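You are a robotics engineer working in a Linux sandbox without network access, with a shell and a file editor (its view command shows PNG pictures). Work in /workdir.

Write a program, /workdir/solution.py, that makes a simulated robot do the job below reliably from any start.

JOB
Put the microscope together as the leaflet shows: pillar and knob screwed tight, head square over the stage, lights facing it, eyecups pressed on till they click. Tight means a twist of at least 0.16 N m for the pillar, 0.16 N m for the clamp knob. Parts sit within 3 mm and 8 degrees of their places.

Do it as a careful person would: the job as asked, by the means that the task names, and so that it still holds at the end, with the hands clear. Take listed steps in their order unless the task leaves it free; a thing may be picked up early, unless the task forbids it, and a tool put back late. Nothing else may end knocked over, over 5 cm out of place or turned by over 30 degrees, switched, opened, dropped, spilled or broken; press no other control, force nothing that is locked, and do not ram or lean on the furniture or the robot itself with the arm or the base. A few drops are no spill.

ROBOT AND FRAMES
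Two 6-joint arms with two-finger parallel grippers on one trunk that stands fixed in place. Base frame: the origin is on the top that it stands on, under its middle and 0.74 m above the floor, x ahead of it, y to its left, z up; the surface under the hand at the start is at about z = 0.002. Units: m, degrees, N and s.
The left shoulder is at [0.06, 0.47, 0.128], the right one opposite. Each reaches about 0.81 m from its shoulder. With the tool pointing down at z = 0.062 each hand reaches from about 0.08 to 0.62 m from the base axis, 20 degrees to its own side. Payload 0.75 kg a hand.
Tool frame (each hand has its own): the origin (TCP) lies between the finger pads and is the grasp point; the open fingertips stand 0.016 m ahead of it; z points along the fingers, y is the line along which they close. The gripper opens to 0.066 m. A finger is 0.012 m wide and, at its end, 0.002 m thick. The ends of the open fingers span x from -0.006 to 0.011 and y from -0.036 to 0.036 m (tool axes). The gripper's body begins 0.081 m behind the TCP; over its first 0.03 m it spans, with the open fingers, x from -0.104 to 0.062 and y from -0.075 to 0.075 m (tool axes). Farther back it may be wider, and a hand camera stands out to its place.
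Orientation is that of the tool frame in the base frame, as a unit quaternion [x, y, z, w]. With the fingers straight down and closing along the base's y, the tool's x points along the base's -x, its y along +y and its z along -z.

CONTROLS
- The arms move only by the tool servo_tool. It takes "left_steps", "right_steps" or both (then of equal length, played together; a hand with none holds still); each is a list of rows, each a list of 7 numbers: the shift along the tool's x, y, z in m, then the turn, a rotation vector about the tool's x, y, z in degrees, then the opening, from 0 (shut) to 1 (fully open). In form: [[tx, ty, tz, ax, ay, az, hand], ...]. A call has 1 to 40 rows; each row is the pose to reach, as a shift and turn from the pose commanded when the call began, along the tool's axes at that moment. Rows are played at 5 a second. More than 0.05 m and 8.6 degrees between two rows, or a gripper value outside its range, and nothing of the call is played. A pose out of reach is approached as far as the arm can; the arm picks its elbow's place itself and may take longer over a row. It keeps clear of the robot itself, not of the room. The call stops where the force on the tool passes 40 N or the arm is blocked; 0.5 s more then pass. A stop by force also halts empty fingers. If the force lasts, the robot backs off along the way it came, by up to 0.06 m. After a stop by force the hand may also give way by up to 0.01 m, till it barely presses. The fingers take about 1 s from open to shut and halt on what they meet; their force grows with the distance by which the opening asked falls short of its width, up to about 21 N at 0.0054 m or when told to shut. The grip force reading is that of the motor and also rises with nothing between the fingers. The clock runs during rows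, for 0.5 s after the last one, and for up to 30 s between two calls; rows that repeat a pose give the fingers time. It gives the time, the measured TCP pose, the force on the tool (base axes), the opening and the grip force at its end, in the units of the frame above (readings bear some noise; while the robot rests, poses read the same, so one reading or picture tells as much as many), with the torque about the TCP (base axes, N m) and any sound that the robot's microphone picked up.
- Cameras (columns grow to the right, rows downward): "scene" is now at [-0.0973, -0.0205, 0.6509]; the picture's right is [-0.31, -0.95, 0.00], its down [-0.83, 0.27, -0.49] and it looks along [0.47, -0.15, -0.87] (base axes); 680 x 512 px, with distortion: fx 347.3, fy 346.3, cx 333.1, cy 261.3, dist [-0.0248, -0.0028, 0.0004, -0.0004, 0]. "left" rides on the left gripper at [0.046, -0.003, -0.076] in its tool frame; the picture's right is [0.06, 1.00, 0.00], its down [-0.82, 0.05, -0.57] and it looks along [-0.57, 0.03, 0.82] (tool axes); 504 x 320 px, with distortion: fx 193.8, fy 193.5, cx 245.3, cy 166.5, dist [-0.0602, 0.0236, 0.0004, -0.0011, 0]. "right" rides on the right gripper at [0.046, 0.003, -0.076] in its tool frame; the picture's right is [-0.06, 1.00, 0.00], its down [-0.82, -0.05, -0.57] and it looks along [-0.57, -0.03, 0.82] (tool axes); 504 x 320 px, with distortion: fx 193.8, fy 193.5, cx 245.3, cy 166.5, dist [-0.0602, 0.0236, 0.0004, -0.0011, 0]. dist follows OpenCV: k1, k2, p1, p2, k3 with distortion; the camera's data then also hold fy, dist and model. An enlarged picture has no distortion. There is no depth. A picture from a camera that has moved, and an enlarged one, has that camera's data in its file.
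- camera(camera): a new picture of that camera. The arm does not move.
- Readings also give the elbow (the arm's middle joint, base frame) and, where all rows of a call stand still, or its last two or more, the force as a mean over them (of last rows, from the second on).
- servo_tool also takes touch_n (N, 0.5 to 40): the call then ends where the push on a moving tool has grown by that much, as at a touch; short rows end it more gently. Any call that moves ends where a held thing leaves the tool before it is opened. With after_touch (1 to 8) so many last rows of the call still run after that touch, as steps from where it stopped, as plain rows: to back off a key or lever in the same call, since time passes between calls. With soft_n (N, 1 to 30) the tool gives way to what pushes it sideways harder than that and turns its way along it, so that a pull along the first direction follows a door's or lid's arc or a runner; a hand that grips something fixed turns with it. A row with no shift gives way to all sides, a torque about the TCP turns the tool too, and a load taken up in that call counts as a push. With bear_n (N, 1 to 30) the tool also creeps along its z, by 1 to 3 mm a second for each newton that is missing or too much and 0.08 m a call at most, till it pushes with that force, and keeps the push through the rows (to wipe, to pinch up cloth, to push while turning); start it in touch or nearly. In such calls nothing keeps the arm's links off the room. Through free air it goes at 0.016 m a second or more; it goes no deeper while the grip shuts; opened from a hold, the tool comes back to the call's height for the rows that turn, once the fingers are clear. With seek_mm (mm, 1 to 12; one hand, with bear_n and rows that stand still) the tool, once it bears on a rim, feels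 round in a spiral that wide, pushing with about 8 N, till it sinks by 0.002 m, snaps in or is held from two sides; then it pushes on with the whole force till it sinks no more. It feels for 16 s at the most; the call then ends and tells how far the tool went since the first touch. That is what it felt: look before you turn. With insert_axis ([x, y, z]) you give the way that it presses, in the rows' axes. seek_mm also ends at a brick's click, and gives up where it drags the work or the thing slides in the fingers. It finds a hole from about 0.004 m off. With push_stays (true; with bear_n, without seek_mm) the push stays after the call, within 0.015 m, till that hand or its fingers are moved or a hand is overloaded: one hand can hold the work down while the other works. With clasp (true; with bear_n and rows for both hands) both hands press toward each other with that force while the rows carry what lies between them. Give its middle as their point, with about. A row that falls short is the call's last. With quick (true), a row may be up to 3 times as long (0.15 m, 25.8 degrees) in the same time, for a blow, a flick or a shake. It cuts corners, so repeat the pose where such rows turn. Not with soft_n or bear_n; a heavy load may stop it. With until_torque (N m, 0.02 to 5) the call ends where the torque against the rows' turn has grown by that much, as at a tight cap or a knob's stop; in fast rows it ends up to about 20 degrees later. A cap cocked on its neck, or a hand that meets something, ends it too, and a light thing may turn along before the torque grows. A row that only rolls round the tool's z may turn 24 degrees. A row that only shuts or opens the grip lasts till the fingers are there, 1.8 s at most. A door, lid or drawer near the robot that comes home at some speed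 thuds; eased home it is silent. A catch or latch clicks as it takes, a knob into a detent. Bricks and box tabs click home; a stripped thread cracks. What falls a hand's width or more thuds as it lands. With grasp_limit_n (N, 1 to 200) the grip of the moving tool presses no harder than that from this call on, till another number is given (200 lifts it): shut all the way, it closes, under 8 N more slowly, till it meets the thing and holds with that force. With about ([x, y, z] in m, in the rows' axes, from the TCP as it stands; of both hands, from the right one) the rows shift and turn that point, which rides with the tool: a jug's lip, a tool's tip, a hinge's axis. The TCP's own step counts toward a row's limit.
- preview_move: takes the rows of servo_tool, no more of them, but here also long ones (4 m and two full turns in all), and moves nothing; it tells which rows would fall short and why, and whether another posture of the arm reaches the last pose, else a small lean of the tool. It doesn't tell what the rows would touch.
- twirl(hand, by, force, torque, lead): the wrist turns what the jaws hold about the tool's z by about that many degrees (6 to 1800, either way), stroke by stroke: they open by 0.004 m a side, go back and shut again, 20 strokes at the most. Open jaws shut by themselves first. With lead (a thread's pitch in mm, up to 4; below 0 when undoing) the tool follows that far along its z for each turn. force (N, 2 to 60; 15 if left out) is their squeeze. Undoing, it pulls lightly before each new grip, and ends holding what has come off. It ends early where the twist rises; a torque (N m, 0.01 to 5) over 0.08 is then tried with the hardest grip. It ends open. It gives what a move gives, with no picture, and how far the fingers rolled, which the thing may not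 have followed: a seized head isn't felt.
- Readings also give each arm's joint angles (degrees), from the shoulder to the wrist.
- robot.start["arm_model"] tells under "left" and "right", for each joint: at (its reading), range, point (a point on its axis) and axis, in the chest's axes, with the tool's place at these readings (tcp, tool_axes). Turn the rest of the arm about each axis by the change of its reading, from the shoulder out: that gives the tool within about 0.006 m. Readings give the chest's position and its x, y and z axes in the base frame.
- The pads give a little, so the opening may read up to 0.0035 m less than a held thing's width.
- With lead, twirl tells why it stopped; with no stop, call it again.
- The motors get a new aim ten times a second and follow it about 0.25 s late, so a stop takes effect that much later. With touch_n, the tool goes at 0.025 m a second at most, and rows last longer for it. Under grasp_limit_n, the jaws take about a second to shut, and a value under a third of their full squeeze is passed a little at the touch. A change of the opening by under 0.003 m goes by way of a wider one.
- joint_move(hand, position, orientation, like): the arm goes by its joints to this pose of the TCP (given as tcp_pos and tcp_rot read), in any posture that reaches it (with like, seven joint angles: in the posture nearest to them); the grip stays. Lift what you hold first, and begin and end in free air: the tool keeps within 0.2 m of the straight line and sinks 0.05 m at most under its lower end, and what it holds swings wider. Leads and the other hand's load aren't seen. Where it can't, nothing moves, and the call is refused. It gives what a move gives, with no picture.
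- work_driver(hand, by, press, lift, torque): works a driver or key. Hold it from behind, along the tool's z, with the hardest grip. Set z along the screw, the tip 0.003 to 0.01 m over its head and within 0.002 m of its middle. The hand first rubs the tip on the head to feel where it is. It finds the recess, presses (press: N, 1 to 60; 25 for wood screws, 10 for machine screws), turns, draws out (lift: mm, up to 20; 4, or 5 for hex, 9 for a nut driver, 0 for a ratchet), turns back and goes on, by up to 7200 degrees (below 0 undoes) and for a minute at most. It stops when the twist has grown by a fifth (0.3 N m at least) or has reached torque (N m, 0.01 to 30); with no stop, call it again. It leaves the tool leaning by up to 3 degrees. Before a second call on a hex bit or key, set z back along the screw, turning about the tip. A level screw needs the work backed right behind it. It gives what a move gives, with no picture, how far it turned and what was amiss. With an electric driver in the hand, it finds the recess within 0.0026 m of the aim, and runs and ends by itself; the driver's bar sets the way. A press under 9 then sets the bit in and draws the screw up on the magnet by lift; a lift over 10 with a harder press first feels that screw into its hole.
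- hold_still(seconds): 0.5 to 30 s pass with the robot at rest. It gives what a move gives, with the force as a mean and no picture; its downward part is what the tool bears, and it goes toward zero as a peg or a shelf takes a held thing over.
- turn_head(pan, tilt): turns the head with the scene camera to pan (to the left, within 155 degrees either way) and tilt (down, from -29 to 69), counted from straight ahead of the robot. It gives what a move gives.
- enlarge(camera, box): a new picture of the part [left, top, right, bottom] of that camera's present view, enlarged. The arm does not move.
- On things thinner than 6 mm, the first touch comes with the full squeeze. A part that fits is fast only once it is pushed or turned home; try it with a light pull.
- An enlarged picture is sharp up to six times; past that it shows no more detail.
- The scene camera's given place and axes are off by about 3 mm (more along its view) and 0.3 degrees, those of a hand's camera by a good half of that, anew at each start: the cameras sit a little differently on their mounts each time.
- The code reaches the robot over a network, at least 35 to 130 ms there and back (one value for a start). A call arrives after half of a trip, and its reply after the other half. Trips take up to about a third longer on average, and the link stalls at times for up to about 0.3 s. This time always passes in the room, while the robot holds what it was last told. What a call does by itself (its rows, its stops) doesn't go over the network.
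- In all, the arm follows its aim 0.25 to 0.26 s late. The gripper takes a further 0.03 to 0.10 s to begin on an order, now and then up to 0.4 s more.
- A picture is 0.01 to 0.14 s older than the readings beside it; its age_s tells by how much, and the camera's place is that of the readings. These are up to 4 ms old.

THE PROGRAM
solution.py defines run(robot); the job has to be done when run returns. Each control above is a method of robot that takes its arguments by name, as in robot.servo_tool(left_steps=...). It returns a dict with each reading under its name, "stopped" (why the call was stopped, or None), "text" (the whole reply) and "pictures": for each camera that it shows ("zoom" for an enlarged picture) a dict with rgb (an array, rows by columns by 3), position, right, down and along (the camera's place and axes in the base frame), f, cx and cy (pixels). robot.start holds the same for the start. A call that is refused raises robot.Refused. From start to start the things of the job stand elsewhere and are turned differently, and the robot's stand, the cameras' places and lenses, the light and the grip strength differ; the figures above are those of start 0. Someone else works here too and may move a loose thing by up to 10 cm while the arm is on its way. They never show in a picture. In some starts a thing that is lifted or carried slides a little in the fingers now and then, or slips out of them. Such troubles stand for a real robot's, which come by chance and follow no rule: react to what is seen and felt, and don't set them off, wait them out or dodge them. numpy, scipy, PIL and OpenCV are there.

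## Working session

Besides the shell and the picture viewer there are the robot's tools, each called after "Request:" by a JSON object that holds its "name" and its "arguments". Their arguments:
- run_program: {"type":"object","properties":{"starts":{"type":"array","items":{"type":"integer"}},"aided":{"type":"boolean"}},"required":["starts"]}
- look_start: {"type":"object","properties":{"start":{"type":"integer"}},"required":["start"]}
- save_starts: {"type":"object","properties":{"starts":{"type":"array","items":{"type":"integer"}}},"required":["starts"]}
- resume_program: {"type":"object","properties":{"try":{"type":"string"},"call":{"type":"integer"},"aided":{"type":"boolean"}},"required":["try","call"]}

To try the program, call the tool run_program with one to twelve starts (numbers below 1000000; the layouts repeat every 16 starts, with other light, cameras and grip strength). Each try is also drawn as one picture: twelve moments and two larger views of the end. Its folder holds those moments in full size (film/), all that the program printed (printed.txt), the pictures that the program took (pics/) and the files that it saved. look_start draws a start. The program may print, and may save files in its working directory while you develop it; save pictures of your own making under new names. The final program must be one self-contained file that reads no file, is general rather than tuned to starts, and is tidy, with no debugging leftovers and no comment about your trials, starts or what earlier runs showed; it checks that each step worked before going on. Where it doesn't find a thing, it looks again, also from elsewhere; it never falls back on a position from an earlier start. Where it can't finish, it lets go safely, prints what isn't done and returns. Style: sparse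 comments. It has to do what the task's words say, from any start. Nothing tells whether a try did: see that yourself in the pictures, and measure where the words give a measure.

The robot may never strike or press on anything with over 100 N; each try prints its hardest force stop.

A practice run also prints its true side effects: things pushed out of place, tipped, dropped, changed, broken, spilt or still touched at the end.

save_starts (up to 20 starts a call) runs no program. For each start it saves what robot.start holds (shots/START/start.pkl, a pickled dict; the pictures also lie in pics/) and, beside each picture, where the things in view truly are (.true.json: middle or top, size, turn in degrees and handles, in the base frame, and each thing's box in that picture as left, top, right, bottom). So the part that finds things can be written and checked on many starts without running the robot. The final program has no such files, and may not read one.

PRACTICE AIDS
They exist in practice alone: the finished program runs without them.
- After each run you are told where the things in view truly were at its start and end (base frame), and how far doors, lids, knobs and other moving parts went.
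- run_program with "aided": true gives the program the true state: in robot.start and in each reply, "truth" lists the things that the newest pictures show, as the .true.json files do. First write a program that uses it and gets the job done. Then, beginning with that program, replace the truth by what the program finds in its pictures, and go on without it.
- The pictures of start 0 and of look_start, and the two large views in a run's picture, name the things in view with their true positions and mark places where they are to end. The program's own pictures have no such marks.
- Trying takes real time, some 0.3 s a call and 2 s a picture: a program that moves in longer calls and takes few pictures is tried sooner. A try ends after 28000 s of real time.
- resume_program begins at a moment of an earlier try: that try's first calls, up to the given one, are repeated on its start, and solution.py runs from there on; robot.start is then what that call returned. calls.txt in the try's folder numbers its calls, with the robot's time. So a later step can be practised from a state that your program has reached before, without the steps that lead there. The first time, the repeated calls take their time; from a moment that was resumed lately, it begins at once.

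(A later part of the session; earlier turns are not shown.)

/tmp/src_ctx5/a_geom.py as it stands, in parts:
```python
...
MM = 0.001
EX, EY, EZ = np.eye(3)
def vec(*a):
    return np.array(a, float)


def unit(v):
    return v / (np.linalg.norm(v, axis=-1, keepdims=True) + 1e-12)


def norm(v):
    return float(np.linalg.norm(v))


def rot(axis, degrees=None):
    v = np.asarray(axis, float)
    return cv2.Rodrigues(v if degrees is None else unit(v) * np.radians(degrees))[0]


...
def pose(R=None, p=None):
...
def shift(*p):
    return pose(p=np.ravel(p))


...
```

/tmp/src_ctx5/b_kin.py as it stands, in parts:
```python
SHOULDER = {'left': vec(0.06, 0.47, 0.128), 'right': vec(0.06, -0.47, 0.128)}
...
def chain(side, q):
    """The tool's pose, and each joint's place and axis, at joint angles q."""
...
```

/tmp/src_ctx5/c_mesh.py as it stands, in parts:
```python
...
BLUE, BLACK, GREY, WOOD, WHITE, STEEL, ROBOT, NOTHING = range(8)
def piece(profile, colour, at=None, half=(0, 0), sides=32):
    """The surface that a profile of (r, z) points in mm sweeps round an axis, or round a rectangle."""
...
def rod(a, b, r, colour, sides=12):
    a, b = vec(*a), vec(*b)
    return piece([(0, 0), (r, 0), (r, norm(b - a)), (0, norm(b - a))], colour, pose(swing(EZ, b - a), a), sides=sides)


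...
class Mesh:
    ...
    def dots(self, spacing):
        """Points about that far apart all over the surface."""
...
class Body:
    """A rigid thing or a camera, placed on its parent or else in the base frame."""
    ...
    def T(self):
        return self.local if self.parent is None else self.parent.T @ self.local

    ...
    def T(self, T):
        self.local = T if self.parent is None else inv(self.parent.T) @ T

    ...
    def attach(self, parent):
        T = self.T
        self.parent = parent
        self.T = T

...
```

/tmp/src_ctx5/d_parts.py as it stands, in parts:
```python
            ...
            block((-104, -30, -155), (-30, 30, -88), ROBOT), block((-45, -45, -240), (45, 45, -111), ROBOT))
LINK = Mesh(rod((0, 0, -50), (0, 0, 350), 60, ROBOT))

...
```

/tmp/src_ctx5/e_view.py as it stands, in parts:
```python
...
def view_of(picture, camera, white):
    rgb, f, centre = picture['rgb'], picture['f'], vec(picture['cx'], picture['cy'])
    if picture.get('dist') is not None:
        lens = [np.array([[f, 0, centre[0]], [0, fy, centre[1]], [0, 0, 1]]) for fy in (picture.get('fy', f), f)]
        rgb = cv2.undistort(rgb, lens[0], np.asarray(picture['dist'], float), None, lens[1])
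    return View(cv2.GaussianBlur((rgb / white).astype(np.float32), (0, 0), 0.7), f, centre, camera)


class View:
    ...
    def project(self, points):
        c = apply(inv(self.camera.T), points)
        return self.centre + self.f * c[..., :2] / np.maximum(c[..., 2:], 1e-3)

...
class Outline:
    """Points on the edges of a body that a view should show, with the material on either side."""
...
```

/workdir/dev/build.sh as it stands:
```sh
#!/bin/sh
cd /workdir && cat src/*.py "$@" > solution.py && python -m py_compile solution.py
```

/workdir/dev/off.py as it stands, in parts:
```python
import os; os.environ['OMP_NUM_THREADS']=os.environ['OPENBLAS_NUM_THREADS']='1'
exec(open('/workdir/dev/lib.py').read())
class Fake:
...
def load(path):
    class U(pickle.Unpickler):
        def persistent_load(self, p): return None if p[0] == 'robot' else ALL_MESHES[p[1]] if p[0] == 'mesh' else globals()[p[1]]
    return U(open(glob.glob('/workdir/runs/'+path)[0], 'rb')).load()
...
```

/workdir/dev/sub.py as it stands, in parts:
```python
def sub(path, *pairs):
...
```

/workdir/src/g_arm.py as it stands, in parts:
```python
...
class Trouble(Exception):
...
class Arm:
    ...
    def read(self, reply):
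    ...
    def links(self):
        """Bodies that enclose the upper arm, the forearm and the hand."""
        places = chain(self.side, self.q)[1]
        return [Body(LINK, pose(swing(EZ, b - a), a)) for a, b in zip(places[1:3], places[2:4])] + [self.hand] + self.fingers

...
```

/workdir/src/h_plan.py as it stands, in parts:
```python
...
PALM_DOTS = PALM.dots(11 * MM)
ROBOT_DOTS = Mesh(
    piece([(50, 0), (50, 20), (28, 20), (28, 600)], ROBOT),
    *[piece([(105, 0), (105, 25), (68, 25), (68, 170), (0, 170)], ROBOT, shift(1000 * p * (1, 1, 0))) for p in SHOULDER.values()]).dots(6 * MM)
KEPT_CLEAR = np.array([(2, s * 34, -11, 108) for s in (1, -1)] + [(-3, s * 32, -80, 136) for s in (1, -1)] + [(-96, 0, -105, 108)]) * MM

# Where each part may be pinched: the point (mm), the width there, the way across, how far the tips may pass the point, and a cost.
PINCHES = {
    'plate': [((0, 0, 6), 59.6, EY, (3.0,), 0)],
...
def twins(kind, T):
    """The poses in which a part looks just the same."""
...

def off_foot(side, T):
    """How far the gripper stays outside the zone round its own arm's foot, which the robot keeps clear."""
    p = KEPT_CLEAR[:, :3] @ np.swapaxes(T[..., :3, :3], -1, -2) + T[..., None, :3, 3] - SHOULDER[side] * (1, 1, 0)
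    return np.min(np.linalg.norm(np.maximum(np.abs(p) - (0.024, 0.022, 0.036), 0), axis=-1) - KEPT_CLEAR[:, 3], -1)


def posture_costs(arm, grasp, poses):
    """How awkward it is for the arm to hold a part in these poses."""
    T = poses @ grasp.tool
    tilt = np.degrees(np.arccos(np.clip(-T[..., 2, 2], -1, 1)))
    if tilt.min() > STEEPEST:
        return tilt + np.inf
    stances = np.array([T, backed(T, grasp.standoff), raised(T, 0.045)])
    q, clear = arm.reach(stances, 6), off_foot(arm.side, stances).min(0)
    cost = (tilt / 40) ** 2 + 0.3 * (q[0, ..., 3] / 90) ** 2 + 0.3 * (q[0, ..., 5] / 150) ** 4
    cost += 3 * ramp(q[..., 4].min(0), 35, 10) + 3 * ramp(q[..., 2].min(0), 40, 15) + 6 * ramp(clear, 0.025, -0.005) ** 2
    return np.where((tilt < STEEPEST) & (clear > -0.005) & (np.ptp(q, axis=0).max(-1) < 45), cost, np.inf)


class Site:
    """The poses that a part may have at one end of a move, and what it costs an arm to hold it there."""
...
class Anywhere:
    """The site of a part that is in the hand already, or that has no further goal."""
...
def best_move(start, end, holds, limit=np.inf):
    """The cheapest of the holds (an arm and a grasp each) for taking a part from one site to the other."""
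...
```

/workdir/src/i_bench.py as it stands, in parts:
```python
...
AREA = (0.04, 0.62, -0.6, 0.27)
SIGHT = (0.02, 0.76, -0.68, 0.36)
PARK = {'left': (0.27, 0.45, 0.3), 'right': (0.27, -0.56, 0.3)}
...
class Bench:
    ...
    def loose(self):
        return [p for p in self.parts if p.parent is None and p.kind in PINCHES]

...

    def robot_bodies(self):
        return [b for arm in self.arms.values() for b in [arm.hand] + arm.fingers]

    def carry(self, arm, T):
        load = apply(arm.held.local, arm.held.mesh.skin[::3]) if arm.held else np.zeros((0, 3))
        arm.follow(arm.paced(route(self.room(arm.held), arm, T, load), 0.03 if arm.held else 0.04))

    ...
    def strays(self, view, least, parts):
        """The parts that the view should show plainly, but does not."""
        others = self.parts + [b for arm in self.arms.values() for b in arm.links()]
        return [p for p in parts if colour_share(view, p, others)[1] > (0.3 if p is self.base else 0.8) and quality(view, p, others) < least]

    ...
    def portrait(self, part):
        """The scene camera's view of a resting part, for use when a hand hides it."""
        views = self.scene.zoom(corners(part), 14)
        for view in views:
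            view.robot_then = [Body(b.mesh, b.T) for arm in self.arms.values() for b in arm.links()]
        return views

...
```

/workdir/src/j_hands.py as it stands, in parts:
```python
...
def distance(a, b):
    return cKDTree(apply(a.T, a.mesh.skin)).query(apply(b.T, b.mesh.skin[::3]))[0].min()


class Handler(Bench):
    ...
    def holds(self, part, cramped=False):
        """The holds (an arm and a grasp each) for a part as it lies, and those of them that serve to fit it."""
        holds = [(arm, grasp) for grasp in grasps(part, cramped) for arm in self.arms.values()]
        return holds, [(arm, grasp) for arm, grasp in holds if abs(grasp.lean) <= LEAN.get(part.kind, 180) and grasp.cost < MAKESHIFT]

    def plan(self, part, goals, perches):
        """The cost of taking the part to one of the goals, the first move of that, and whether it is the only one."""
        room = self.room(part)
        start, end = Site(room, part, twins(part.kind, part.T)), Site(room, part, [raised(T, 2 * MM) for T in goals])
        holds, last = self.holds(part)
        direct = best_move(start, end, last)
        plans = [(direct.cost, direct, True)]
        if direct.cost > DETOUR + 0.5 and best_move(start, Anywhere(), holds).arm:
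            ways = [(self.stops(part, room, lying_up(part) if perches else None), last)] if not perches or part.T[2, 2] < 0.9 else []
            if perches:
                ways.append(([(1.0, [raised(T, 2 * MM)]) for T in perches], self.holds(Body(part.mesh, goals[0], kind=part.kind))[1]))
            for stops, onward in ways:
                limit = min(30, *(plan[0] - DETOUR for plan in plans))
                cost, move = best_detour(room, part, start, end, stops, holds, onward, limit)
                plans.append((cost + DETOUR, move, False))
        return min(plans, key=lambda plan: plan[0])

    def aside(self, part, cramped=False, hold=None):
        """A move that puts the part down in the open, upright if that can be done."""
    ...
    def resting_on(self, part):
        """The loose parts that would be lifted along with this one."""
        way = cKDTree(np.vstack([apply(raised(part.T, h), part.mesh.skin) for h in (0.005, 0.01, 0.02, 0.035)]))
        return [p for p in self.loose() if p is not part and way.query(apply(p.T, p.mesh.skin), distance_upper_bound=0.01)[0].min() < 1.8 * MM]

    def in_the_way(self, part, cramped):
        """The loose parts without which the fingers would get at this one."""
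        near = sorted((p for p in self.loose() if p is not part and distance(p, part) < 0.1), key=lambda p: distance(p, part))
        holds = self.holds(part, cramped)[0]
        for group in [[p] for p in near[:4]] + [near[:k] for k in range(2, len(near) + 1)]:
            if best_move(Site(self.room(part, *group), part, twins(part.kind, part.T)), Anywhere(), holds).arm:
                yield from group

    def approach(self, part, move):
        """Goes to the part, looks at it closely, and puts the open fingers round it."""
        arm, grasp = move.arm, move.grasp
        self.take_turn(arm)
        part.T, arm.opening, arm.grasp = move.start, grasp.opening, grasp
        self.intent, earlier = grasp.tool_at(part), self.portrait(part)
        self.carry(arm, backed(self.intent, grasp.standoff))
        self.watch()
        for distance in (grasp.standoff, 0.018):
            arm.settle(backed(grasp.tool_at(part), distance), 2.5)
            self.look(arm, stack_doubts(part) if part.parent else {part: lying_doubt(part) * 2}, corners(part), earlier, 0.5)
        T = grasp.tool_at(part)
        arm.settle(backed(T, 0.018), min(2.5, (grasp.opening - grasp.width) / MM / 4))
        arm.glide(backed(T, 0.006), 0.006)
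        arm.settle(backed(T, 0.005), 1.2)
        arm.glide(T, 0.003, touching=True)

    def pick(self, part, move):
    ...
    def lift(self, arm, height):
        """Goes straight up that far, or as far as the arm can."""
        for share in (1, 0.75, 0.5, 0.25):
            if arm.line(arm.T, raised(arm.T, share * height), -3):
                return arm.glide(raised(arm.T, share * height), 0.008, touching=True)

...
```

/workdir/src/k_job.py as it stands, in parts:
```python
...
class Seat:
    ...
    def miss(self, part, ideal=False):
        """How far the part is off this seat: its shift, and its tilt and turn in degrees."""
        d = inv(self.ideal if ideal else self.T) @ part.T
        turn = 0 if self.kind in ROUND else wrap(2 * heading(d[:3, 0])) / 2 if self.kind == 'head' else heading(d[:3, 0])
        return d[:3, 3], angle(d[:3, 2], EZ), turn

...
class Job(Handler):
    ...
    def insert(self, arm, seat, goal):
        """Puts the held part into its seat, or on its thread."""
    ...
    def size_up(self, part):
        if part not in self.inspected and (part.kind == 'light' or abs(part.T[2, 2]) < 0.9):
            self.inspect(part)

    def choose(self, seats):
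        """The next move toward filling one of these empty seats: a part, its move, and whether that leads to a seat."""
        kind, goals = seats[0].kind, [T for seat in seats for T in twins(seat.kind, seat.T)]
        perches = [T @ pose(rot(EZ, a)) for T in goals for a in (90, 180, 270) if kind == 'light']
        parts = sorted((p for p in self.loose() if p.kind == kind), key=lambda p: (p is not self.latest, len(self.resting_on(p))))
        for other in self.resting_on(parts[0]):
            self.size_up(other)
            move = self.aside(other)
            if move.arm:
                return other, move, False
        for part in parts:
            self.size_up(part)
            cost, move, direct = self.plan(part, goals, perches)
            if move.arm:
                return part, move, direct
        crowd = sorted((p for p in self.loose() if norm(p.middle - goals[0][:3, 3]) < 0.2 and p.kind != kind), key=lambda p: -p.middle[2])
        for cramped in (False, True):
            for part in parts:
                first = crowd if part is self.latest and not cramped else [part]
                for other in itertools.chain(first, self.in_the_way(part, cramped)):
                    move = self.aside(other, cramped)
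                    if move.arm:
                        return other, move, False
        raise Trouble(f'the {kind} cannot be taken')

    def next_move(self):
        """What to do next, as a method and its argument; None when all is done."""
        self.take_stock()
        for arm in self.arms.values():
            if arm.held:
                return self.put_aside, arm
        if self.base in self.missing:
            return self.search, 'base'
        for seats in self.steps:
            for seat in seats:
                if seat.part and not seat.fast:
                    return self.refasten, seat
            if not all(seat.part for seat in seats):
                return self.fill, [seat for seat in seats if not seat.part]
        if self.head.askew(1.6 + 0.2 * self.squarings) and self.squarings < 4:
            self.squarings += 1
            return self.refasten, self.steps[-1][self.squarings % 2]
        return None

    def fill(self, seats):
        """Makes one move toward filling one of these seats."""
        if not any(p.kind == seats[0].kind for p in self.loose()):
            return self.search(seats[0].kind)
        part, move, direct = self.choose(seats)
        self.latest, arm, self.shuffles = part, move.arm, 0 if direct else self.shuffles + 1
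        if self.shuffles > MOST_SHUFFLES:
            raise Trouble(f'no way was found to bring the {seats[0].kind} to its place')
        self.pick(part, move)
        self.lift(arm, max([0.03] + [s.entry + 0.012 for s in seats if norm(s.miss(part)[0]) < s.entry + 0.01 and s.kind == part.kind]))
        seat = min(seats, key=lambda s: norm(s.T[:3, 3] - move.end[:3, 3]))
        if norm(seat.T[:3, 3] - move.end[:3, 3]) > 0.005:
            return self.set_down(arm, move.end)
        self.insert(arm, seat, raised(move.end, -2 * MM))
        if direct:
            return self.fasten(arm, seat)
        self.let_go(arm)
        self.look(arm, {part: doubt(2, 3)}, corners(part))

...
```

```bash
cd /workdir && cat > /tmp/e.py <<'E'
import sys; sys.path.insert(0,'/workdir/dev')
from sub import sub
sub('src/h_plan.py',
('ROBOT_DOTS = Mesh(','KEPT_CLEAR'),
'''ROBOT_DOTS = Mesh(
    *MAST, *[piece([(105, 0), (105, 25), (68, 25), (68, 170), (0, 170)], ROBOT, shift(1000 * p * (1, 1, 0))) for p in SHOULDER.values()]).dots(6 * MM)
''',
('def off_foot(','def posture_costs'),
'''def off_body(side, T):
    """How far the gripper stays outside the zones that the robot keeps clear round the arm's foot and the mast."""
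    p = KEPT_CLEAR[:, :3] @ np.swapaxes(T[..., :3, :3], -1, -2) + T[..., None, :3, 3]
    gaps = [np.linalg.norm(np.maximum(np.abs(p - SHOULDER[side] * (1, 1, 0)) - (0.024, 0.022, 0.036), 0), axis=-1)]
    for foot, way, length, slack in MAST_ZONES:
        along = np.clip((p - foot) @ way, 0, length)
        gaps.append(np.linalg.norm(p - foot - along[..., None] * way, axis=-1) + slack)
    return np.min(np.min(gaps, 0) - KEPT_CLEAR[:, 3], -1)


''',
'off_foot','off_body',
'\n# Where each part may be pinched', '''MAST_ZONES = [(vec(0.004, 0, 0), EZ, 0.042, 0.0415), (vec(0.004, 0, 0.1), unit(vec(-0.37, 0, 1)), 0.5, 0.072)]

# Where each part may be pinched''')
sub('src/d_parts.py',
"LINK = Mesh(", '''MAST = [piece([(47, 0), (47, 45), (38, 50), (27, 75), (27, 110), (0, 110)], ROBOT), rod((0, 0, 100), (-150, 0, 500), 15, ROBOT)]
LINK = Mesh(''')
E
python /tmp/e.py; grep -n "def piece" -A22 src/c_mesh.py; grep -n "def rod" -A6 src/c_mesh.py; grep -n "^class Body" -A50 src/c_mesh.py
cat > /tmp/t3.py <<'E'
exec(open('/workdir/dev/off.py').read())
b=load('028_start17/step_plate_93*')
d='/workdir/runs/028_start17/pics/'
M=Body(Mesh(*MAST))
ims=[]
for name in ('093_left','095_zoom','067_scene'):
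    j=json.load(open(d+name+'.json')); j=j.get('camera',j) if isinstance(j.get('camera'),dict) else j
    j['rgb']=cv2.imread(d+name+'.png')[...,::-1]
    if 'f' not in j: j['f']=j['fx']
    cam=b.scene if 'scene' in name else b.arms['left'].eye
    v=view_of(j,cam,vec(220,220,220))
    im=(np.clip(v.rgb*.85,0,1)**.7*255).astype(np.uint8); im=cv2.resize(im,None,fx=2,fy=2)
    o=Outline(v,M,spacing=2,most=2000)
    for p in o.at: cv2.circle(im,tuple(np.round(p*2).astype(int)),1,(255,0,0),-1)
    c=(v.project(vec(0,0,.06))*2).astype(int); ims.append(cv2.resize(cv2.copyMakeBorder(im,200,200,200,200,0)[c[1]:c[1]+400,c[0]:c[0]+400],(450,450)))
cv2.imwrite('/tmp/a.png',np.hstack(ims)[...,::-1])
E
python /tmp/t3.py
```

```text
8:def piece(profile, colour, at=None, half=(0, 0), sides=32):
9-    """The surface that a profile of (r, z) points in mm sweeps round an axis, or round a rectangle."""
10-    if any(half):
11-        arc = np.linspace(0, 90, sides // 4 + 1)
12-        turn = np.radians(np.concatenate([arc + 90 * k for k in range(4)]))
13-        corner = np.repeat([[1, 1], [-1, 1], [-1, -1], [1, -1]], len(arc), 0) * vec(*half)
14-    else:
15-        turn = np.linspace(0, 2 * np.pi, sides, endpoint=False)
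16-        corner = np.zeros((sides, 2))
17-    outward = np.column_stack([np.cos(turn), np.sin(turn)])
18-    rings = np.array([np.column_stack([(corner + r * outward) * (r != 0), 0 * turn + z]) for r, z in profile])
19-    if at is not None:
20-        rings = apply(at, rings)
21-    return rings * MM, np.broadcast_to(colour, len(profile) - 1)
22-
23-
24-def rod(a, b, r, colour, sides=12):
25-    a, b = vec(*a), vec(*b)
26-    return piece([(0, 0), (r, 0), (r, norm(b - a)), (0, norm(b - a))], colour, pose(swing(EZ, b - a), a), sides=sides)
27-
28-
29-def loft(sections, colour):
30-    """A solid through rectangles (z, x0, x1, y0, y1) in mm, given from the lowest up."""
24:def rod(a, b, r, colour, sides=12):
25-    a, b = vec(*a), vec(*b)
26-    return piece([(0, 0), (r, 0), (r, norm(b - a)), (0, norm(b - a))], colour, pose(swing(EZ, b - a), a), sides=sides)
27-
28-
29-def loft(sections, colour):
30-    """A solid through rectangles (z, x0, x1, y0, y1) in mm, given from the lowest up."""
121:class Body:
122-    """A rigid thing or a camera, placed on its parent or else in the base frame."""
123-
124-    def __init__(self, mesh=None, local=None, parent=None, kind=None):
125-        self.mesh, self.parent, self.kind = mesh, parent, kind
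126-        self.local = np.eye(4) if local is None else local
127-
128-    @property
129-    def T(self):
130-        return self.local if self.parent is None else self.parent.T @ self.local
131-
132-    @T.setter
133-    def T(self, T):
134-        self.local = T if self.parent is None else inv(self.parent.T) @ T
135-
136-    @property
137-    def middle(self):
138-        return apply(self.T, self.mesh.middle)
139-
140-    def attach(self, parent):
141-        T = self.T
142-        self.parent = parent
143-        self.T = T
144-
145-    def rides_on(self, other):
146-        return self is other or (self.parent is not None and self.parent.rides_on(other))
147-
148-
149-def cast(bodies, eye, rays):
150-    """Distance, colour, normal and body number of what each ray meets first."""
151-    depth, colour = np.full(len(rays), np.inf), np.full(len(rays), NOTHING)
152-    normal, who = np.zeros((len(rays), 3)), np.full(len(rays), -1)
153-    for k, body in enumerate(bodies):
154-        T, mesh = body.T, body.mesh
155-        to = apply(T, mesh.middle) - eye
156-        near = np.flatnonzero(to @ to - np.maximum(rays @ to, 0) ** 2 < mesh.radius ** 2)
157-        if len(near):
158-            t, face = mesh.cast(apply(inv(T), eye), rays[near] @ T[:3, :3])
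159-            first = t < depth[near]
160-            i, face = near[first], face[first]
161-            depth[i], colour[i], normal[i], who[i] = t[first], mesh.colours[face], mesh.normals[face] @ T[:3, :3].T, k
162-    return depth, colour, normal, whoTraceback (most recent call last):
  File "/tmp/t3.py", line 15, in <module>
    c=(v.project(vec(0,0,.06))*2).astype(int); ims.append(cv2.resize(cv2.copyMakeBorder(im,200,200,200,200,0)[c[1]:c[1]+400,c[0]:c[0]+400],(450,450)))
                                                          ~~~~~~~~~~^^^^^^^^^^^^^^^^^^^^^^^^^^^^^^^^^^^^^^^^^^^^^^^^^^^^^^^^^^^^^^^^^^^^^^^^^^^^^^^^^
cv2.error: OpenCV(4.12.0) /io/opencv/modules/imgproc/src/resize.cpp:4208: error: (-215:Assertion failed) !ssize.empty() in function 'resize'
```

View /tmp/a.png

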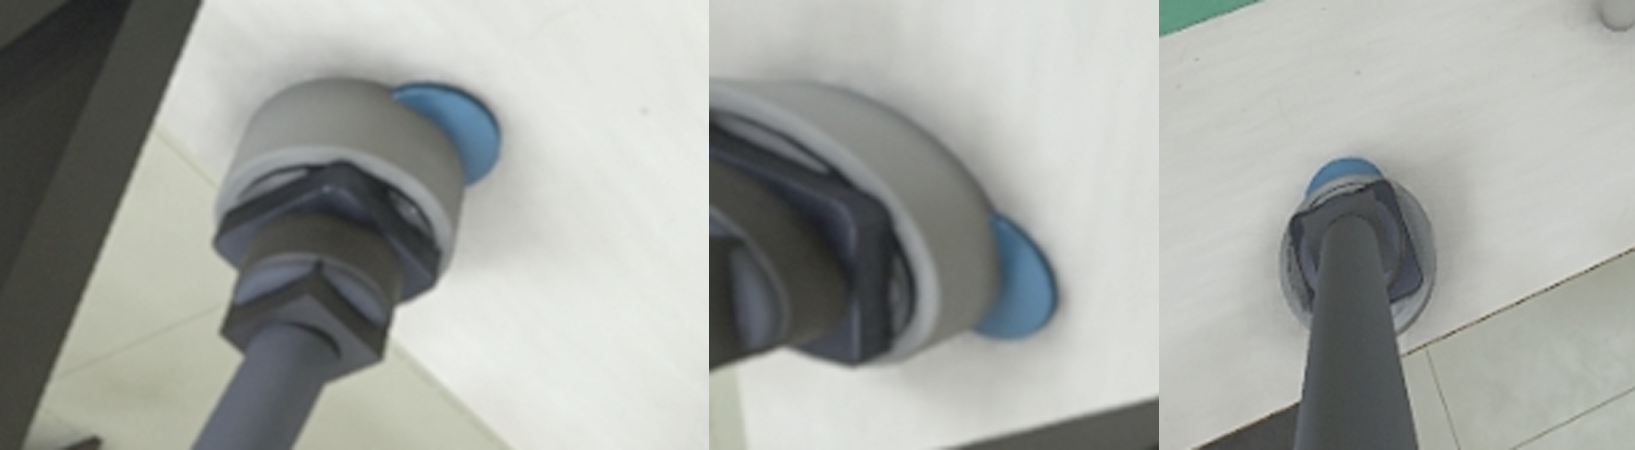

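```bash
cd /workdir && cat runs/028_start17/pics/095_zoom.json | cut -c1-600; sed -i "s/c=(v.project(vec(0,0,.06))\*2).astype(int);/c=np.clip((v.project(vec(0,0,.06))*2).astype(int),0,v.size.astype(int)*2); print(c);/" /tmp/t3.py; python /tmp/t3.py
```

```text
{"position": [0.2797, 0.2381, 0.3745], "right": [0.8873, -0.461, -0.0102], "down": [-0.354, -0.6952, 0.6256], "along": [-0.2956, -0.5515, -0.7801], "f": 362.9, "cx": 479.2, "cy": 20.5, "age_s": 0.107}
[0 0]
[0 0]
[592 854]
```

View /tmp/a.png

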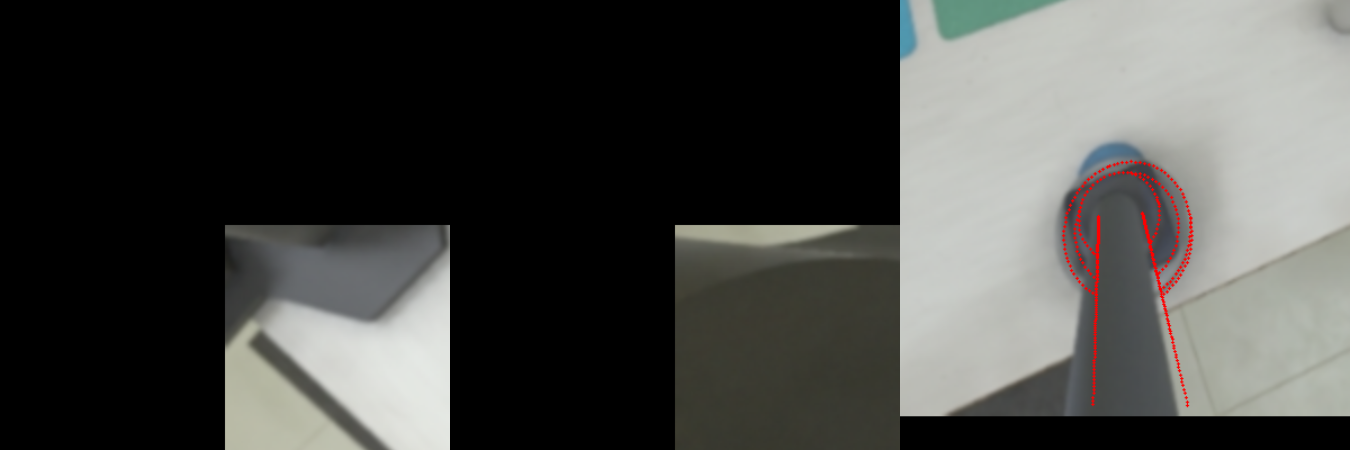

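```bash
cd /workdir && cat > /tmp/e.py <<'E'
import sys; sys.path.insert(0,'/workdir/dev')
from sub import sub
sub('src/d_parts.py',
("MAST = [", "LINK = Mesh("), '''MAST = Mesh(piece([(47, 0), (47, 45), (38, 50), (27, 75), (27, 110), (0, 110)], ROBOT), rod((0, 0, 100), (-150, 0, 500), 15, ROBOT))
FOOT = Mesh(piece([(105, 0), (105, 25), (68, 25), (68, 170), (0, 170)], ROBOT))
''')
sub('src/h_plan.py',
('ROBOT_DOTS = Mesh(','KEPT_CLEAR'),
'''ROBOT_DOTS = np.vstack([MAST.dots(6 * MM)] + [FOOT.dots(6 * MM) + p * (1, 1, 0) for p in SHOULDER.values()])
''')
sub('src/i_bench.py',
'SIGHT = (0.02, 0.76','SIGHT = (-0.05, 0.76',
('    def robot_bodies(self):','    def carry('),
'''    def robot_bodies(self, whole=False):
        return [Body(MAST)] + [b for arm in self.arms.values() for b in [arm.hand] + arm.fingers + (arm.links() if whole else [])]

''',
"others = self.parts + [b for arm in self.arms.values() for b in arm.links()]","others = self.parts + self.robot_bodies(whole=True)",
"[Body(b.mesh, b.T) for arm in self.arms.values() for b in arm.links()]","[Body(b.mesh, b.T) for b in self.robot_bodies(whole=True)]")
sub('src/g_arm.py',
'"""Bodies that enclose the upper arm, the forearm and the hand."""','"""Bodies that enclose the upper arm and the forearm."""',
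" for a, b in zip(places[1:3], places[2:4])] + [self.hand] + self.fingers"," for a, b in zip(places[1:3], places[2:4])]")
sub('src/j_hands.py',
('    def plan(self','        start, end ='),
'''    def plan(self, part, goals, without=()):
        """The cost of taking the part to one of the goals, the first move of that, and whether it is the only one."""
        room = self.room(part, *without)
        perches = [T @ pose(rot(EZ, a)) for T in goals for a in (90, 180, 270) if part.kind == 'light']
''',
('    def in_the_way(','    def approach('),
'''    def graspable(self, part, cramped, without):
        site = Site(self.room(part, *without), part, twins(part.kind, part.T))
        return best_move(site, Anywhere(), self.holds(part, cramped)[0]).arm

    def in_the_way(self, part, spot, works):
        """The loose parts round a body without which a plan for the part works."""
        near = sorted((p for p in self.loose() if p is not part and distance(p, spot) < 0.14), key=lambda p: distance(p, spot))
        if near and works(near):
            for group in [[p] for p in near[:4]] + [near[:k] for k in range(2, len(near) + 1)]:
                if works(group):
                    yield from group

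''')
sub('src/k_job.py',
('    def choose(','    def next_move('),
'''    def swap(self, part, seats):
        """A move that puts the first light into the other socket, if the second one can then be fitted."""
        for taken in (s for s in self.seats if s.kind == part.kind == 'light' and s.part):
            first, before = taken.part, taken.part.T
            first.T = seats[0].T
            works = self.plan(part, [taken.T])[1].arm
            first.T = before
            _, move, direct = self.plan(first, [seats[0].T])
            if works and direct and move.arm:
                first.attach(None)
                taken.part = None
                return first, move, True
        return None

    def choose(self, seats):
        """The next move toward filling one of these empty seats: a part, its move, and whether that leads to a seat."""
        kind = seats[0].kind
        parts = sorted((p for p in self.loose() if p.kind == kind), key=lambda p: (p is not self.latest, len(self.resting_on(p))))
        for other in self.resting_on(parts[0]):
            self.size_up(other)
            move = self.aside(other)
            if move.arm:
                return other, move, False
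        for part in parts:
            self.size_up(part)
            elsewhere = [s for s in seats if norm(s.miss(part)[0]) > 0.01] or seats
            _, move, direct = self.plan(part, [T for s in elsewhere for T in twins(kind, s.T)])
            if move.arm:
                return part, move, direct
        goals = [T for s in seats for T in twins(kind, s.T)]
        for cramped, part in itertools.product((False, True), parts):
            if part is self.latest and not cramped:
                choice = self.swap(part, seats)
                if choice:
                    return choice
                others = self.in_the_way(part, Body(part.mesh, goals[0]), lambda gone: self.plan(part, goals, gone)[1].arm)
            else:
                others = itertools.chain([part], self.in_the_way(part, part, lambda gone: self.graspable(part, cramped, gone)))
            for other in others:
                move = self.aside(other, cramped)
                if move.arm:
                    return other, move, False
        raise Trouble(f'the {kind} cannot be taken')

''',
"        self.latest, arm, self.shuffles = part, move.arm, 0 if direct else self.shuffles + 1\n","        arm, self.shuffles = move.arm, 0 if direct else self.shuffles + 1\n",
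"        self.pick(part, move)\n        self.lift(arm, max([0.03] + [s.entry + 0.012 for s in seats if",
"        self.pick(part, move)\n        self.latest = part\n        self.lift(arm, max([0.03] + [s.entry + 0.012 for s in self.seats if s.below.part and")
E
python /tmp/e.py; cat > /tmp/t1.py <<'E'
exec(open('/workdir/dev/off.py').read())
for f in ('028_start16/step_light_290*','028_start16/step_light_227*','028_start16/step_light_132*','028_start17/step_plate_93*'):
    b=load(f); t=time.time()
    b.size_up=lambda p:None
    seats=next([s for s in st if not s.part] for st in b.steps if not all(s.part for s in st))
    try:
        p,m,d=b.choose(seats); print(p.kind,p.middle,d,m.cost,m.end[:3,3],time.time()-t)
    except Trouble as e: print(e,time.time()-t)
E
python /tmp/t1.py
```

```text
light [ 0.31 -0.24  0.06] True 1.1482518173843523 [ 0.31 -0.14  0.02] 23.088222980499268
light [ 0.31 -0.24  0.06] True 1.1462817007731383 [ 0.31 -0.14  0.02] 27.6837215423584
light [ 0.3  -0.25  0.06] True 1.661517685632903 [ 0.31 -0.14  0.02] 4.773764610290527
the plate cannot be taken 0.3482828140258789
```

```bash
cd /workdir && dev/build.sh dev/hook.py && (nohup sh -c 'for i in $(seq 1 12); do sleep 120; top -b -n1 | head -12 | tail -6; done' > /tmp/top.txt 2>&1 &)
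```

```text
(no output)
```

Request:
{"name": "run_program", "arguments": {"starts": [36,37,40,42,43,44]}}

```text
start 36: the program ran to its end; ended at 845 s after 653 calls; force stops 0; side effects: none; picture: runs/031_start36/film.png
truly, at the start (base frame, m): microscope base middle [0.216, -0.178, 0.018], turned -100.0 degrees; gooseneck light middle [0.415, -0.123, 0.01], turned -17.0 degrees; gooseneck light middle [0.198, -0.039, 0.008], turned -135.0 degrees; stage plate middle [0.378, -0.188, 0.006], turned 159.0 degrees; focus bracket middle [0.256, -0.45, 0.025], turned 131.0 degrees; microscope head middle [0.463, -0.332, 0.054], turned -131.0 degrees; eyepiece middle [0.183, -0.298, 0.02], turned 175.0 degrees; eyepiece middle [0.487, -0.457, 0.022], turned 96.0 degrees; pillar middle [0.493, -0.139, 0.076], turned -168.0 degrees; clamp knob middle [0.327, 0.038, 0.014], turned -30.0 degrees; eyecup middle [0.432, 0.113, 0.012], turned -119.0 degrees; eyecup middle [0.374, -0.11, 0.012], turned 0.0 degrees; keypad middle [0.308, 0.54, 0.015], turned -87.0 degrees; back cover middle [0.452, 0.34, 0.008], turned -2.0 degrees; earpiece middle [0.354, 0.311, 0.015], turned -90.0 degrees; display middle [0.308, 0.62, 0.015], turned -94.0 degrees
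truly, at the end (base frame, m): microscope base middle [0.216, -0.18, 0.018], turned -101.0 degrees; gooseneck light middle [0.173, -0.218, 0.055], turned 78.0 degrees; gooseneck light middle [0.19, -0.129, 0.055], turned -102.0 degrees; stage plate middle [0.181, -0.173, 0.024], turned -102.0 degrees; focus bracket middle [0.221, -0.181, 0.14], turned -101.0 degrees; microscope head middle [0.179, -0.173, 0.158], turned -102.0 degrees; eyepiece middle [0.171, -0.204, 0.21], turned -135.0 degrees; eyepiece middle [0.183, -0.143, 0.21], turned 125.0 degrees; clamp knob middle [0.275, -0.191, 0.176], turned 139.0 degrees; eyecup middle [0.183, -0.143, 0.233], turned -66.0 degrees; eyecup middle [0.17, -0.203, 0.233], turned 74.0 degrees; keypad middle [0.308, 0.54, 0.015], turned -87.0 degrees; torch module middle [0.26, 0.313, 0.016], turned -90.0 degrees; black patch lead middle [0.336, -0.635, 0.003]; earpiece middle [0.354, 0.311, 0.015], turned -90.0 degrees; round loudspeaker middle [0.308, 0.269, 0.016], turned -90.0 degrees
The microscope is put together.

start 37: the program ran to its end; ended at 815 s after 405 calls; force stops 0; side effects: ms lamp1 is still touched; picture: runs/031_start37/film.png
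truly, at the start (base frame, m): microscope base middle [0.176, -0.2, 0.018], turned 79.0 degrees; gooseneck light middle [0.329, -0.092, 0.014], turned 122.0 degrees; gooseneck light middle [0.232, -0.07, 0.02], turned 76.0 degrees; stage plate middle [0.395, 0.047, 0.006], turned 66.0 degrees; focus bracket middle [0.397, -0.434, 0.025], turned 91.0 degrees; microscope head middle [0.37, -0.55, 0.052], turned -1.0 degrees; eyepiece middle [0.252, -0.34, 0.022], turned -149.0 degrees; eyepiece middle [0.352, -0.207, 0.022], turned -37.0 degrees; pillar middle [0.307, -0.365, 0.076], turned -14.0 degrees; clamp knob middle [0.298, 0.1, 0.014], turned 68.0 degrees; eyecup middle [0.216, 0.095, 0.011], turned -43.0 degrees; eyecup middle [0.461, -0.338, 0.012], turned -107.0 degrees; keypad middle [0.308, 0.54, 0.015], turned -87.0 degrees; back cover middle [0.452, 0.34, 0.008], turned -2.0 degrees; leaflet middle [0.631, 0.42, 0.135], turned -90.0 degrees; earpiece middle [0.354, 0.311, 0.015], turned -90.0 degrees
truly, at the end (base frame, m): microscope base middle [0.176, -0.2, 0.018], turned 79.0 degrees; gooseneck light middle [0.201, -0.251, 0.056], turned 79.0 degrees; gooseneck light middle [0.259, -0.567, 0.295], turned -114.0 degrees; stage plate middle [0.21, -0.207, 0.025], turned 121.0 degrees; focus bracket middle [0.397, -0.434, 0.025], turned 91.0 degrees; microscope head middle [0.37, -0.55, 0.052], turned -1.0 degrees; eyepiece middle [0.252, -0.34, 0.022], turned -149.0 degrees; eyepiece middle [0.352, -0.207, 0.022], turned -37.0 degrees; pillar middle [0.307, -0.365, 0.076], turned -14.0 degrees; clamp knob middle [0.298, 0.1, 0.014], turned 68.0 degrees; eyecup middle [0.216, 0.095, 0.011], turned -43.0 degrees; eyecup middle [0.461, -0.338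, 0.012], turned -107.0 degrees; keypad middle [0.308, 0.54, 0.015], turned -87.0 degrees; black patch lead middle [0.336, -0.635, 0.003]; torch module middle [0.26, 0.313, 0.016], turned -90.0 degrees; earpiece middle [0.354, 0.311, 0.015], turned -90.0 degrees
Setback: the light sits badly in the fingers.
Setback: there is no place for the light.
Setback: there is no place for the light.
Setback: there is no place for the light.
Setback: there is no place for the light.
Setback: there is no place for the light.
Setback: there is no place for the light.
Setback: there is no place for the light.
Setback: there is no place for the light.
Setback: there is no place for the light.
Setback: there is no place for the light.
Setback: there is no place for the light.
Setback: there is no place for the light.
Setback: there is no place for the light.
Setback: there is no place for the light.
While leaving: there is no place for the light.
Not fitted: light, pillar, bracket, knob, head, eyepiece, eyepiece, eyecup, eyecup.

start 40: the program ran to its end; ended at 957 s after 702 calls; force stops 0; side effects: none; picture: runs/031_start40/film.png
truly, at the start (base frame, m): microscope base middle [0.295, -0.168, 0.019], turned 91.0 degrees; gooseneck light middle [0.483, -0.142, 0.009], turned -88.0 degrees; gooseneck light middle [0.169, 0.108, 0.007], turned 165.0 degrees; stage plate middle [0.322, 0.062, 0.006], turned -180.0 degrees; focus bracket middle [0.24, -0.337, 0.025], turned -79.0 degrees; microscope head middle [0.433, -0.312, 0.054], turned -5.0 degrees; eyepiece middle [0.424, -0.382, 0.022], turned 112.0 degrees; eyepiece middle [0.396, -0.479, 0.022], turned 2.0 degrees; pillar middle [0.235, 0.123, 0.017], turned -31.0 degrees; clamp knob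 middle [0.446, 0.014, 0.014], turned 63.0 degrees; eyecup middle [0.443, 0.123, 0.012], turned 8.0 degrees; eyecup middle [0.438, -0.194, 0.012], turned -143.0 degrees; peg rack middle [0.251, -0.039, 0.013], turned -97.0 degrees; phone camera middle [0.354, 0.176, 0.016], turned -90.0 degrees; small shield can middle [0.354, 0.218, 0.012], turned -90.0 degrees; earphone jack middle [0.307, 0.209, 0.009], turned -48.0 degrees
truly, at the end (base frame, m): microscope base middle [0.293, -0.168, 0.019], turned 91.0 degrees; gooseneck light middle [0.327, -0.122, 0.057], turned -89.0 degrees; stage plate middle [0.328, -0.168, 0.025], turned -131.0 degrees; focus bracket middle [0.286, -0.169, 0.141], turned 91.0 degrees; microscope head middle [0.328, -0.168, 0.159], turned 91.0 degrees; eyepiece middle [0.328, -0.137, 0.211], turned 147.0 degrees; eyepiece middle [0.329, -0.199, 0.211], turned 17.0 degrees; pillar middle [0.231, -0.17, 0.098], turned 36.0 degrees; clamp knob middle [0.231, -0.17, 0.176], turned -131.0 degrees; eyecup middle [0.328, -0.137, 0.234], turned -39.0 degrees; eyecup middle [0.329, -0.199, 0.234], turned -87.0 degrees; black patch lead middle [0.336, -0.635, 0.003]; torch module middle [0.26, 0.315, 0.016], turned -90.0 degrees; earpiece middle [0.354, 0.313, 0.015], turned -90.0 degrees; round loudspeaker middle [0.308, 0.271, 0.016], turned -90.0 degrees; ribbed parts mat middle [0.308, 0.62, 0.008], turned -90.0 degrees
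The microscope is put together.

start 42: the program ran to its end; ended at 847 s after 637 calls; force stops 0; side effects: none; picture: runs/031_start42/film.png
truly, at the start (base frame, m): microscope base middle [0.345, -0.195, 0.019], turned -90.0 degrees; gooseneck light middle [0.259, -0.106, 0.017], turned -106.0 degrees; gooseneck light middle [0.482, 0.004, 0.009], turned -120.0 degrees; stage plate middle [0.132, 0.021, 0.004], turned 66.0 degrees; focus bracket middle [0.341, -0.486, 0.025], turned 88.0 degrees; microscope head middle [0.315, -0.37, 0.054], turned 178.0 degrees; eyepiece middle [0.432, -0.314, 0.022], turned -7.0 degrees; eyepiece middle [0.442, -0.415, 0.022], turned 133.0 degrees; pillar middle [0.184, -0.143, 0.074], turned -46.0 degrees; clamp knob middle [0.197, 0.106, 0.012], turned 163.0 degrees; eyecup middle [0.425, 0.051, 0.012], turned -129.0 degrees; eyecup middle [0.256, 0.024, 0.012], turned -74.0 degrees; peg rack middle [0.35, -0.056, 0.013], turned -96.0 degrees; earphone jack middle [0.308, 0.175, 0.016], turned -90.0 degrees; phone camera middle [0.354, 0.175, 0.016], turned -90.0 degrees; sim card middle [0.26, 0.187, 0.013], turned -90.0 degrees
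truly, at the end (base frame, m): microscope base middle [0.346, -0.197, 0.019], turned -91.0 degrees; gooseneck light middle [0.31, -0.241, 0.057], turned 90.0 degrees; gooseneck light middle [0.312, -0.151, 0.057], turned -91.0 degrees; stage plate middle [0.31, -0.196, 0.025], turned -53.0 degrees; focus bracket middle [0.352, -0.197, 0.141], turned -91.0 degrees; microscope head middle [0.31, -0.197, 0.159], turned -94.0 degrees; eyepiece middle [0.306, -0.228, 0.211], turned -10.0 degrees; eyepiece middle [0.311, -0.166, 0.211], turned 164.0 degrees; pillar middle [0.408, -0.198, 0.098], turned 128.0 degrees; clamp knob middle [0.408, -0.198, 0.176], turned -39.0 degrees; eyecup middle [0.306, -0.228, 0.234], turned -108.0 degrees; eyecup middle [0.31, -0.166, 0.234], turned -101.0 degrees; torch module middle [0.26, 0.313, 0.016], turned -90.0 degrees; black patch lead middle [0.336, -0.635, 0.003]; earpiece middle [0.354, 0.311, 0.015], turned -90.0 degrees; round loudspeaker middle [0.308, 0.269, 0.016], turned -90.0 degrees
Setback: the knob is not where it was.
The microscope is put together.

start 43: the program ran to its end; ended at 936 s after 707 calls; force stops 0; side effects: none; picture: runs/031_start43/film.png
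truly, at the start (base frame, m): microscope base middle [0.35, -0.192, 0.019], turned -91.0 degrees; gooseneck light middle [0.465, 0.11, 0.009], turned 117.0 degrees; gooseneck light middle [0.159, 0.021, 0.008], turned 113.0 degrees; stage plate middle [0.14, 0.045, 0.004], turned -26.0 degrees; focus bracket middle [0.34, -0.512, 0.025], turned -160.0 degrees; microscope head middle [0.199, -0.35, 0.053], turned 164.0 degrees; eyepiece middle [0.491, -0.129, 0.022], turned 118.0 degrees; eyepiece middle [0.293, -0.324, 0.022], turned -132.0 degrees; pillar middle [0.28, 0.06, 0.076], turned -161.0 degrees; clamp knob middle [0.349, 0.044, 0.014], turned -135.0 degrees; eyecup middle [0.365, -0.331, 0.012], turned 27.0 degrees; eyecup middle [0.475, -0.026, 0.012], turned 84.0 degrees; peg rack middle [0.335, -0.045, 0.013], turned -90.0 degrees; phone camera middle [0.354, 0.175, 0.016], turned -90.0 degrees; earphone jack middle [0.308, 0.175, 0.016], turned -90.0 degrees; sim card middle [0.26, 0.187, 0.013], turned -90.0 degrees
truly, at the end (base frame, m): microscope base middle [0.35, -0.193, 0.019], turned -92.0 degrees; gooseneck light middle [0.314, -0.237, 0.057], turned 88.0 degrees; gooseneck light middle [0.316, -0.146, 0.057], turned -95.0 degrees; stage plate middle [0.315, -0.192, 0.025], turned 15.0 degrees; focus bracket middle [0.357, -0.193, 0.141], turned -92.0 degrees; microscope head middle [0.315, -0.191, 0.159], turned -92.0 degrees; eyepiece middle [0.315, -0.16, 0.211], turned 170.0 degrees; eyepiece middle [0.312, -0.222, 0.211], turned -66.0 degrees; pillar middle [0.412, -0.195, 0.098], turned -36.0 degrees; clamp knob middle [0.412, -0.195, 0.176], turned -5.0 degrees; eyecup middle [0.314, -0.16, 0.234], turned 149.0 degrees; eyecup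 middle [0.312, -0.222, 0.234], turned 41.0 degrees; keypad middle [0.308, 0.54, 0.015], turned -87.0 degrees; black patch lead middle [0.336, -0.635, 0.003]; torch module middle [0.26, 0.313, 0.016], turned -90.0 degrees; display middle [0.308, 0.62, 0.015], turned -94.0 degrees
The microscope is put together.

start 44: the program ran to its end; ended at 667 s after 304 calls; force stops 0; side effects: none; picture: runs/031_start44/film.png
truly, at the start (base frame, m): microscope base middle [0.307, -0.237, 0.019], turned -86.0 degrees; gooseneck light middle [0.154, 0.028, 0.01], turned 48.0 degrees; gooseneck light middle [0.128, -0.177, 0.012], turned 105.0 degrees; stage plate middle [0.108, -0.18, 0.004], turned 108.0 degrees; focus bracket middle [0.284, -0.518, 0.025], turned -98.0 degrees; microscope head middle [0.187, -0.367, 0.054], turned 41.0 degrees; eyepiece middle [0.426, -0.396, 0.022], turned 134.0 degrees; eyepiece middle [0.34, -0.41, 0.022], turned -58.0 degrees; pillar middle [0.426, -0.108, 0.076], turned -140.0 degrees; clamp knob middle [0.158, -0.082, 0.013], turned -100.0 degrees; eyecup middle [0.235, 0.014, 0.012], turned 20.0 degrees; eyecup middle [0.387, -0.001, 0.012], turned -23.0 degrees; leaflet middle [0.581, 0.37, 0.135], turned -90.0 degrees; front shell middle [0.402, 0.62, 0.006], turned -4.0 degrees; back cover middle [0.402, 0.29, 0.008], turned -2.0 degrees; ribbed parts mat middle [0.258, 0.57, 0.008], turned -90.0 degrees
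truly, at the end (base frame, m): microscope base middle [0.307, -0.237, 0.019], turned -86.0 degrees; gooseneck light middle [0.154, 0.028, 0.01], turned 48.0 degrees; gooseneck light middle [0.103, -0.137, 0.008], turned -54.0 degrees; stage plate middle [0.272, -0.239, 0.025], turned 59.0 degrees; focus bracket middle [0.284, -0.518, 0.025], turned -98.0 degrees; microscope head middle [0.187, -0.367, 0.054], turned 41.0 degrees; eyepiece middle [0.426, -0.396, 0.022], turned 134.0 degrees; eyepiece middle [0.34, -0.41, 0.022], turned -58.0 degrees; pillar middle [0.426, -0.108, 0.076], turned -140.0 degrees; clamp knob middle [0.457, -0.502, 0.014], turned -162.0 degrees; eyecup middle [0.098, -0.261, 0.01], turned 73.0 degrees; eyecup middle [0.387, -0.001, 0.012], turned -23.0 degrees; keypad middle [0.258, 0.49, 0.015], turned -87.0 degrees; ribbed parts mat middle [0.258, 0.57, 0.008], turned -90.0 degrees; black patch lead middle [0.286, -0.685, 0.003]; earpiece middle [0.304, 0.261, 0.015], turned -90.0 degrees
Setback: the light is not where it was.
Setback: the light cannot be taken.
Setback: the light cannot be taken.
Setback: the light cannot be taken.
Setback: the light cannot be taken.
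Setback: the light cannot be taken.
Setback: the light cannot be taken.
Setback: the light cannot be taken.
Setback: the light cannot be taken.
Setback: the light cannot be taken.
Setback: the light cannot be taken.
Setback: the light cannot be taken.
Setback: the light cannot be taken.
Setback: the light cannot be taken.
Setback: the light cannot be taken.
Not fitted: light, light, pillar, bracket, knob, head, eyepiece, eyepiece, eyecup, eyecup.
```

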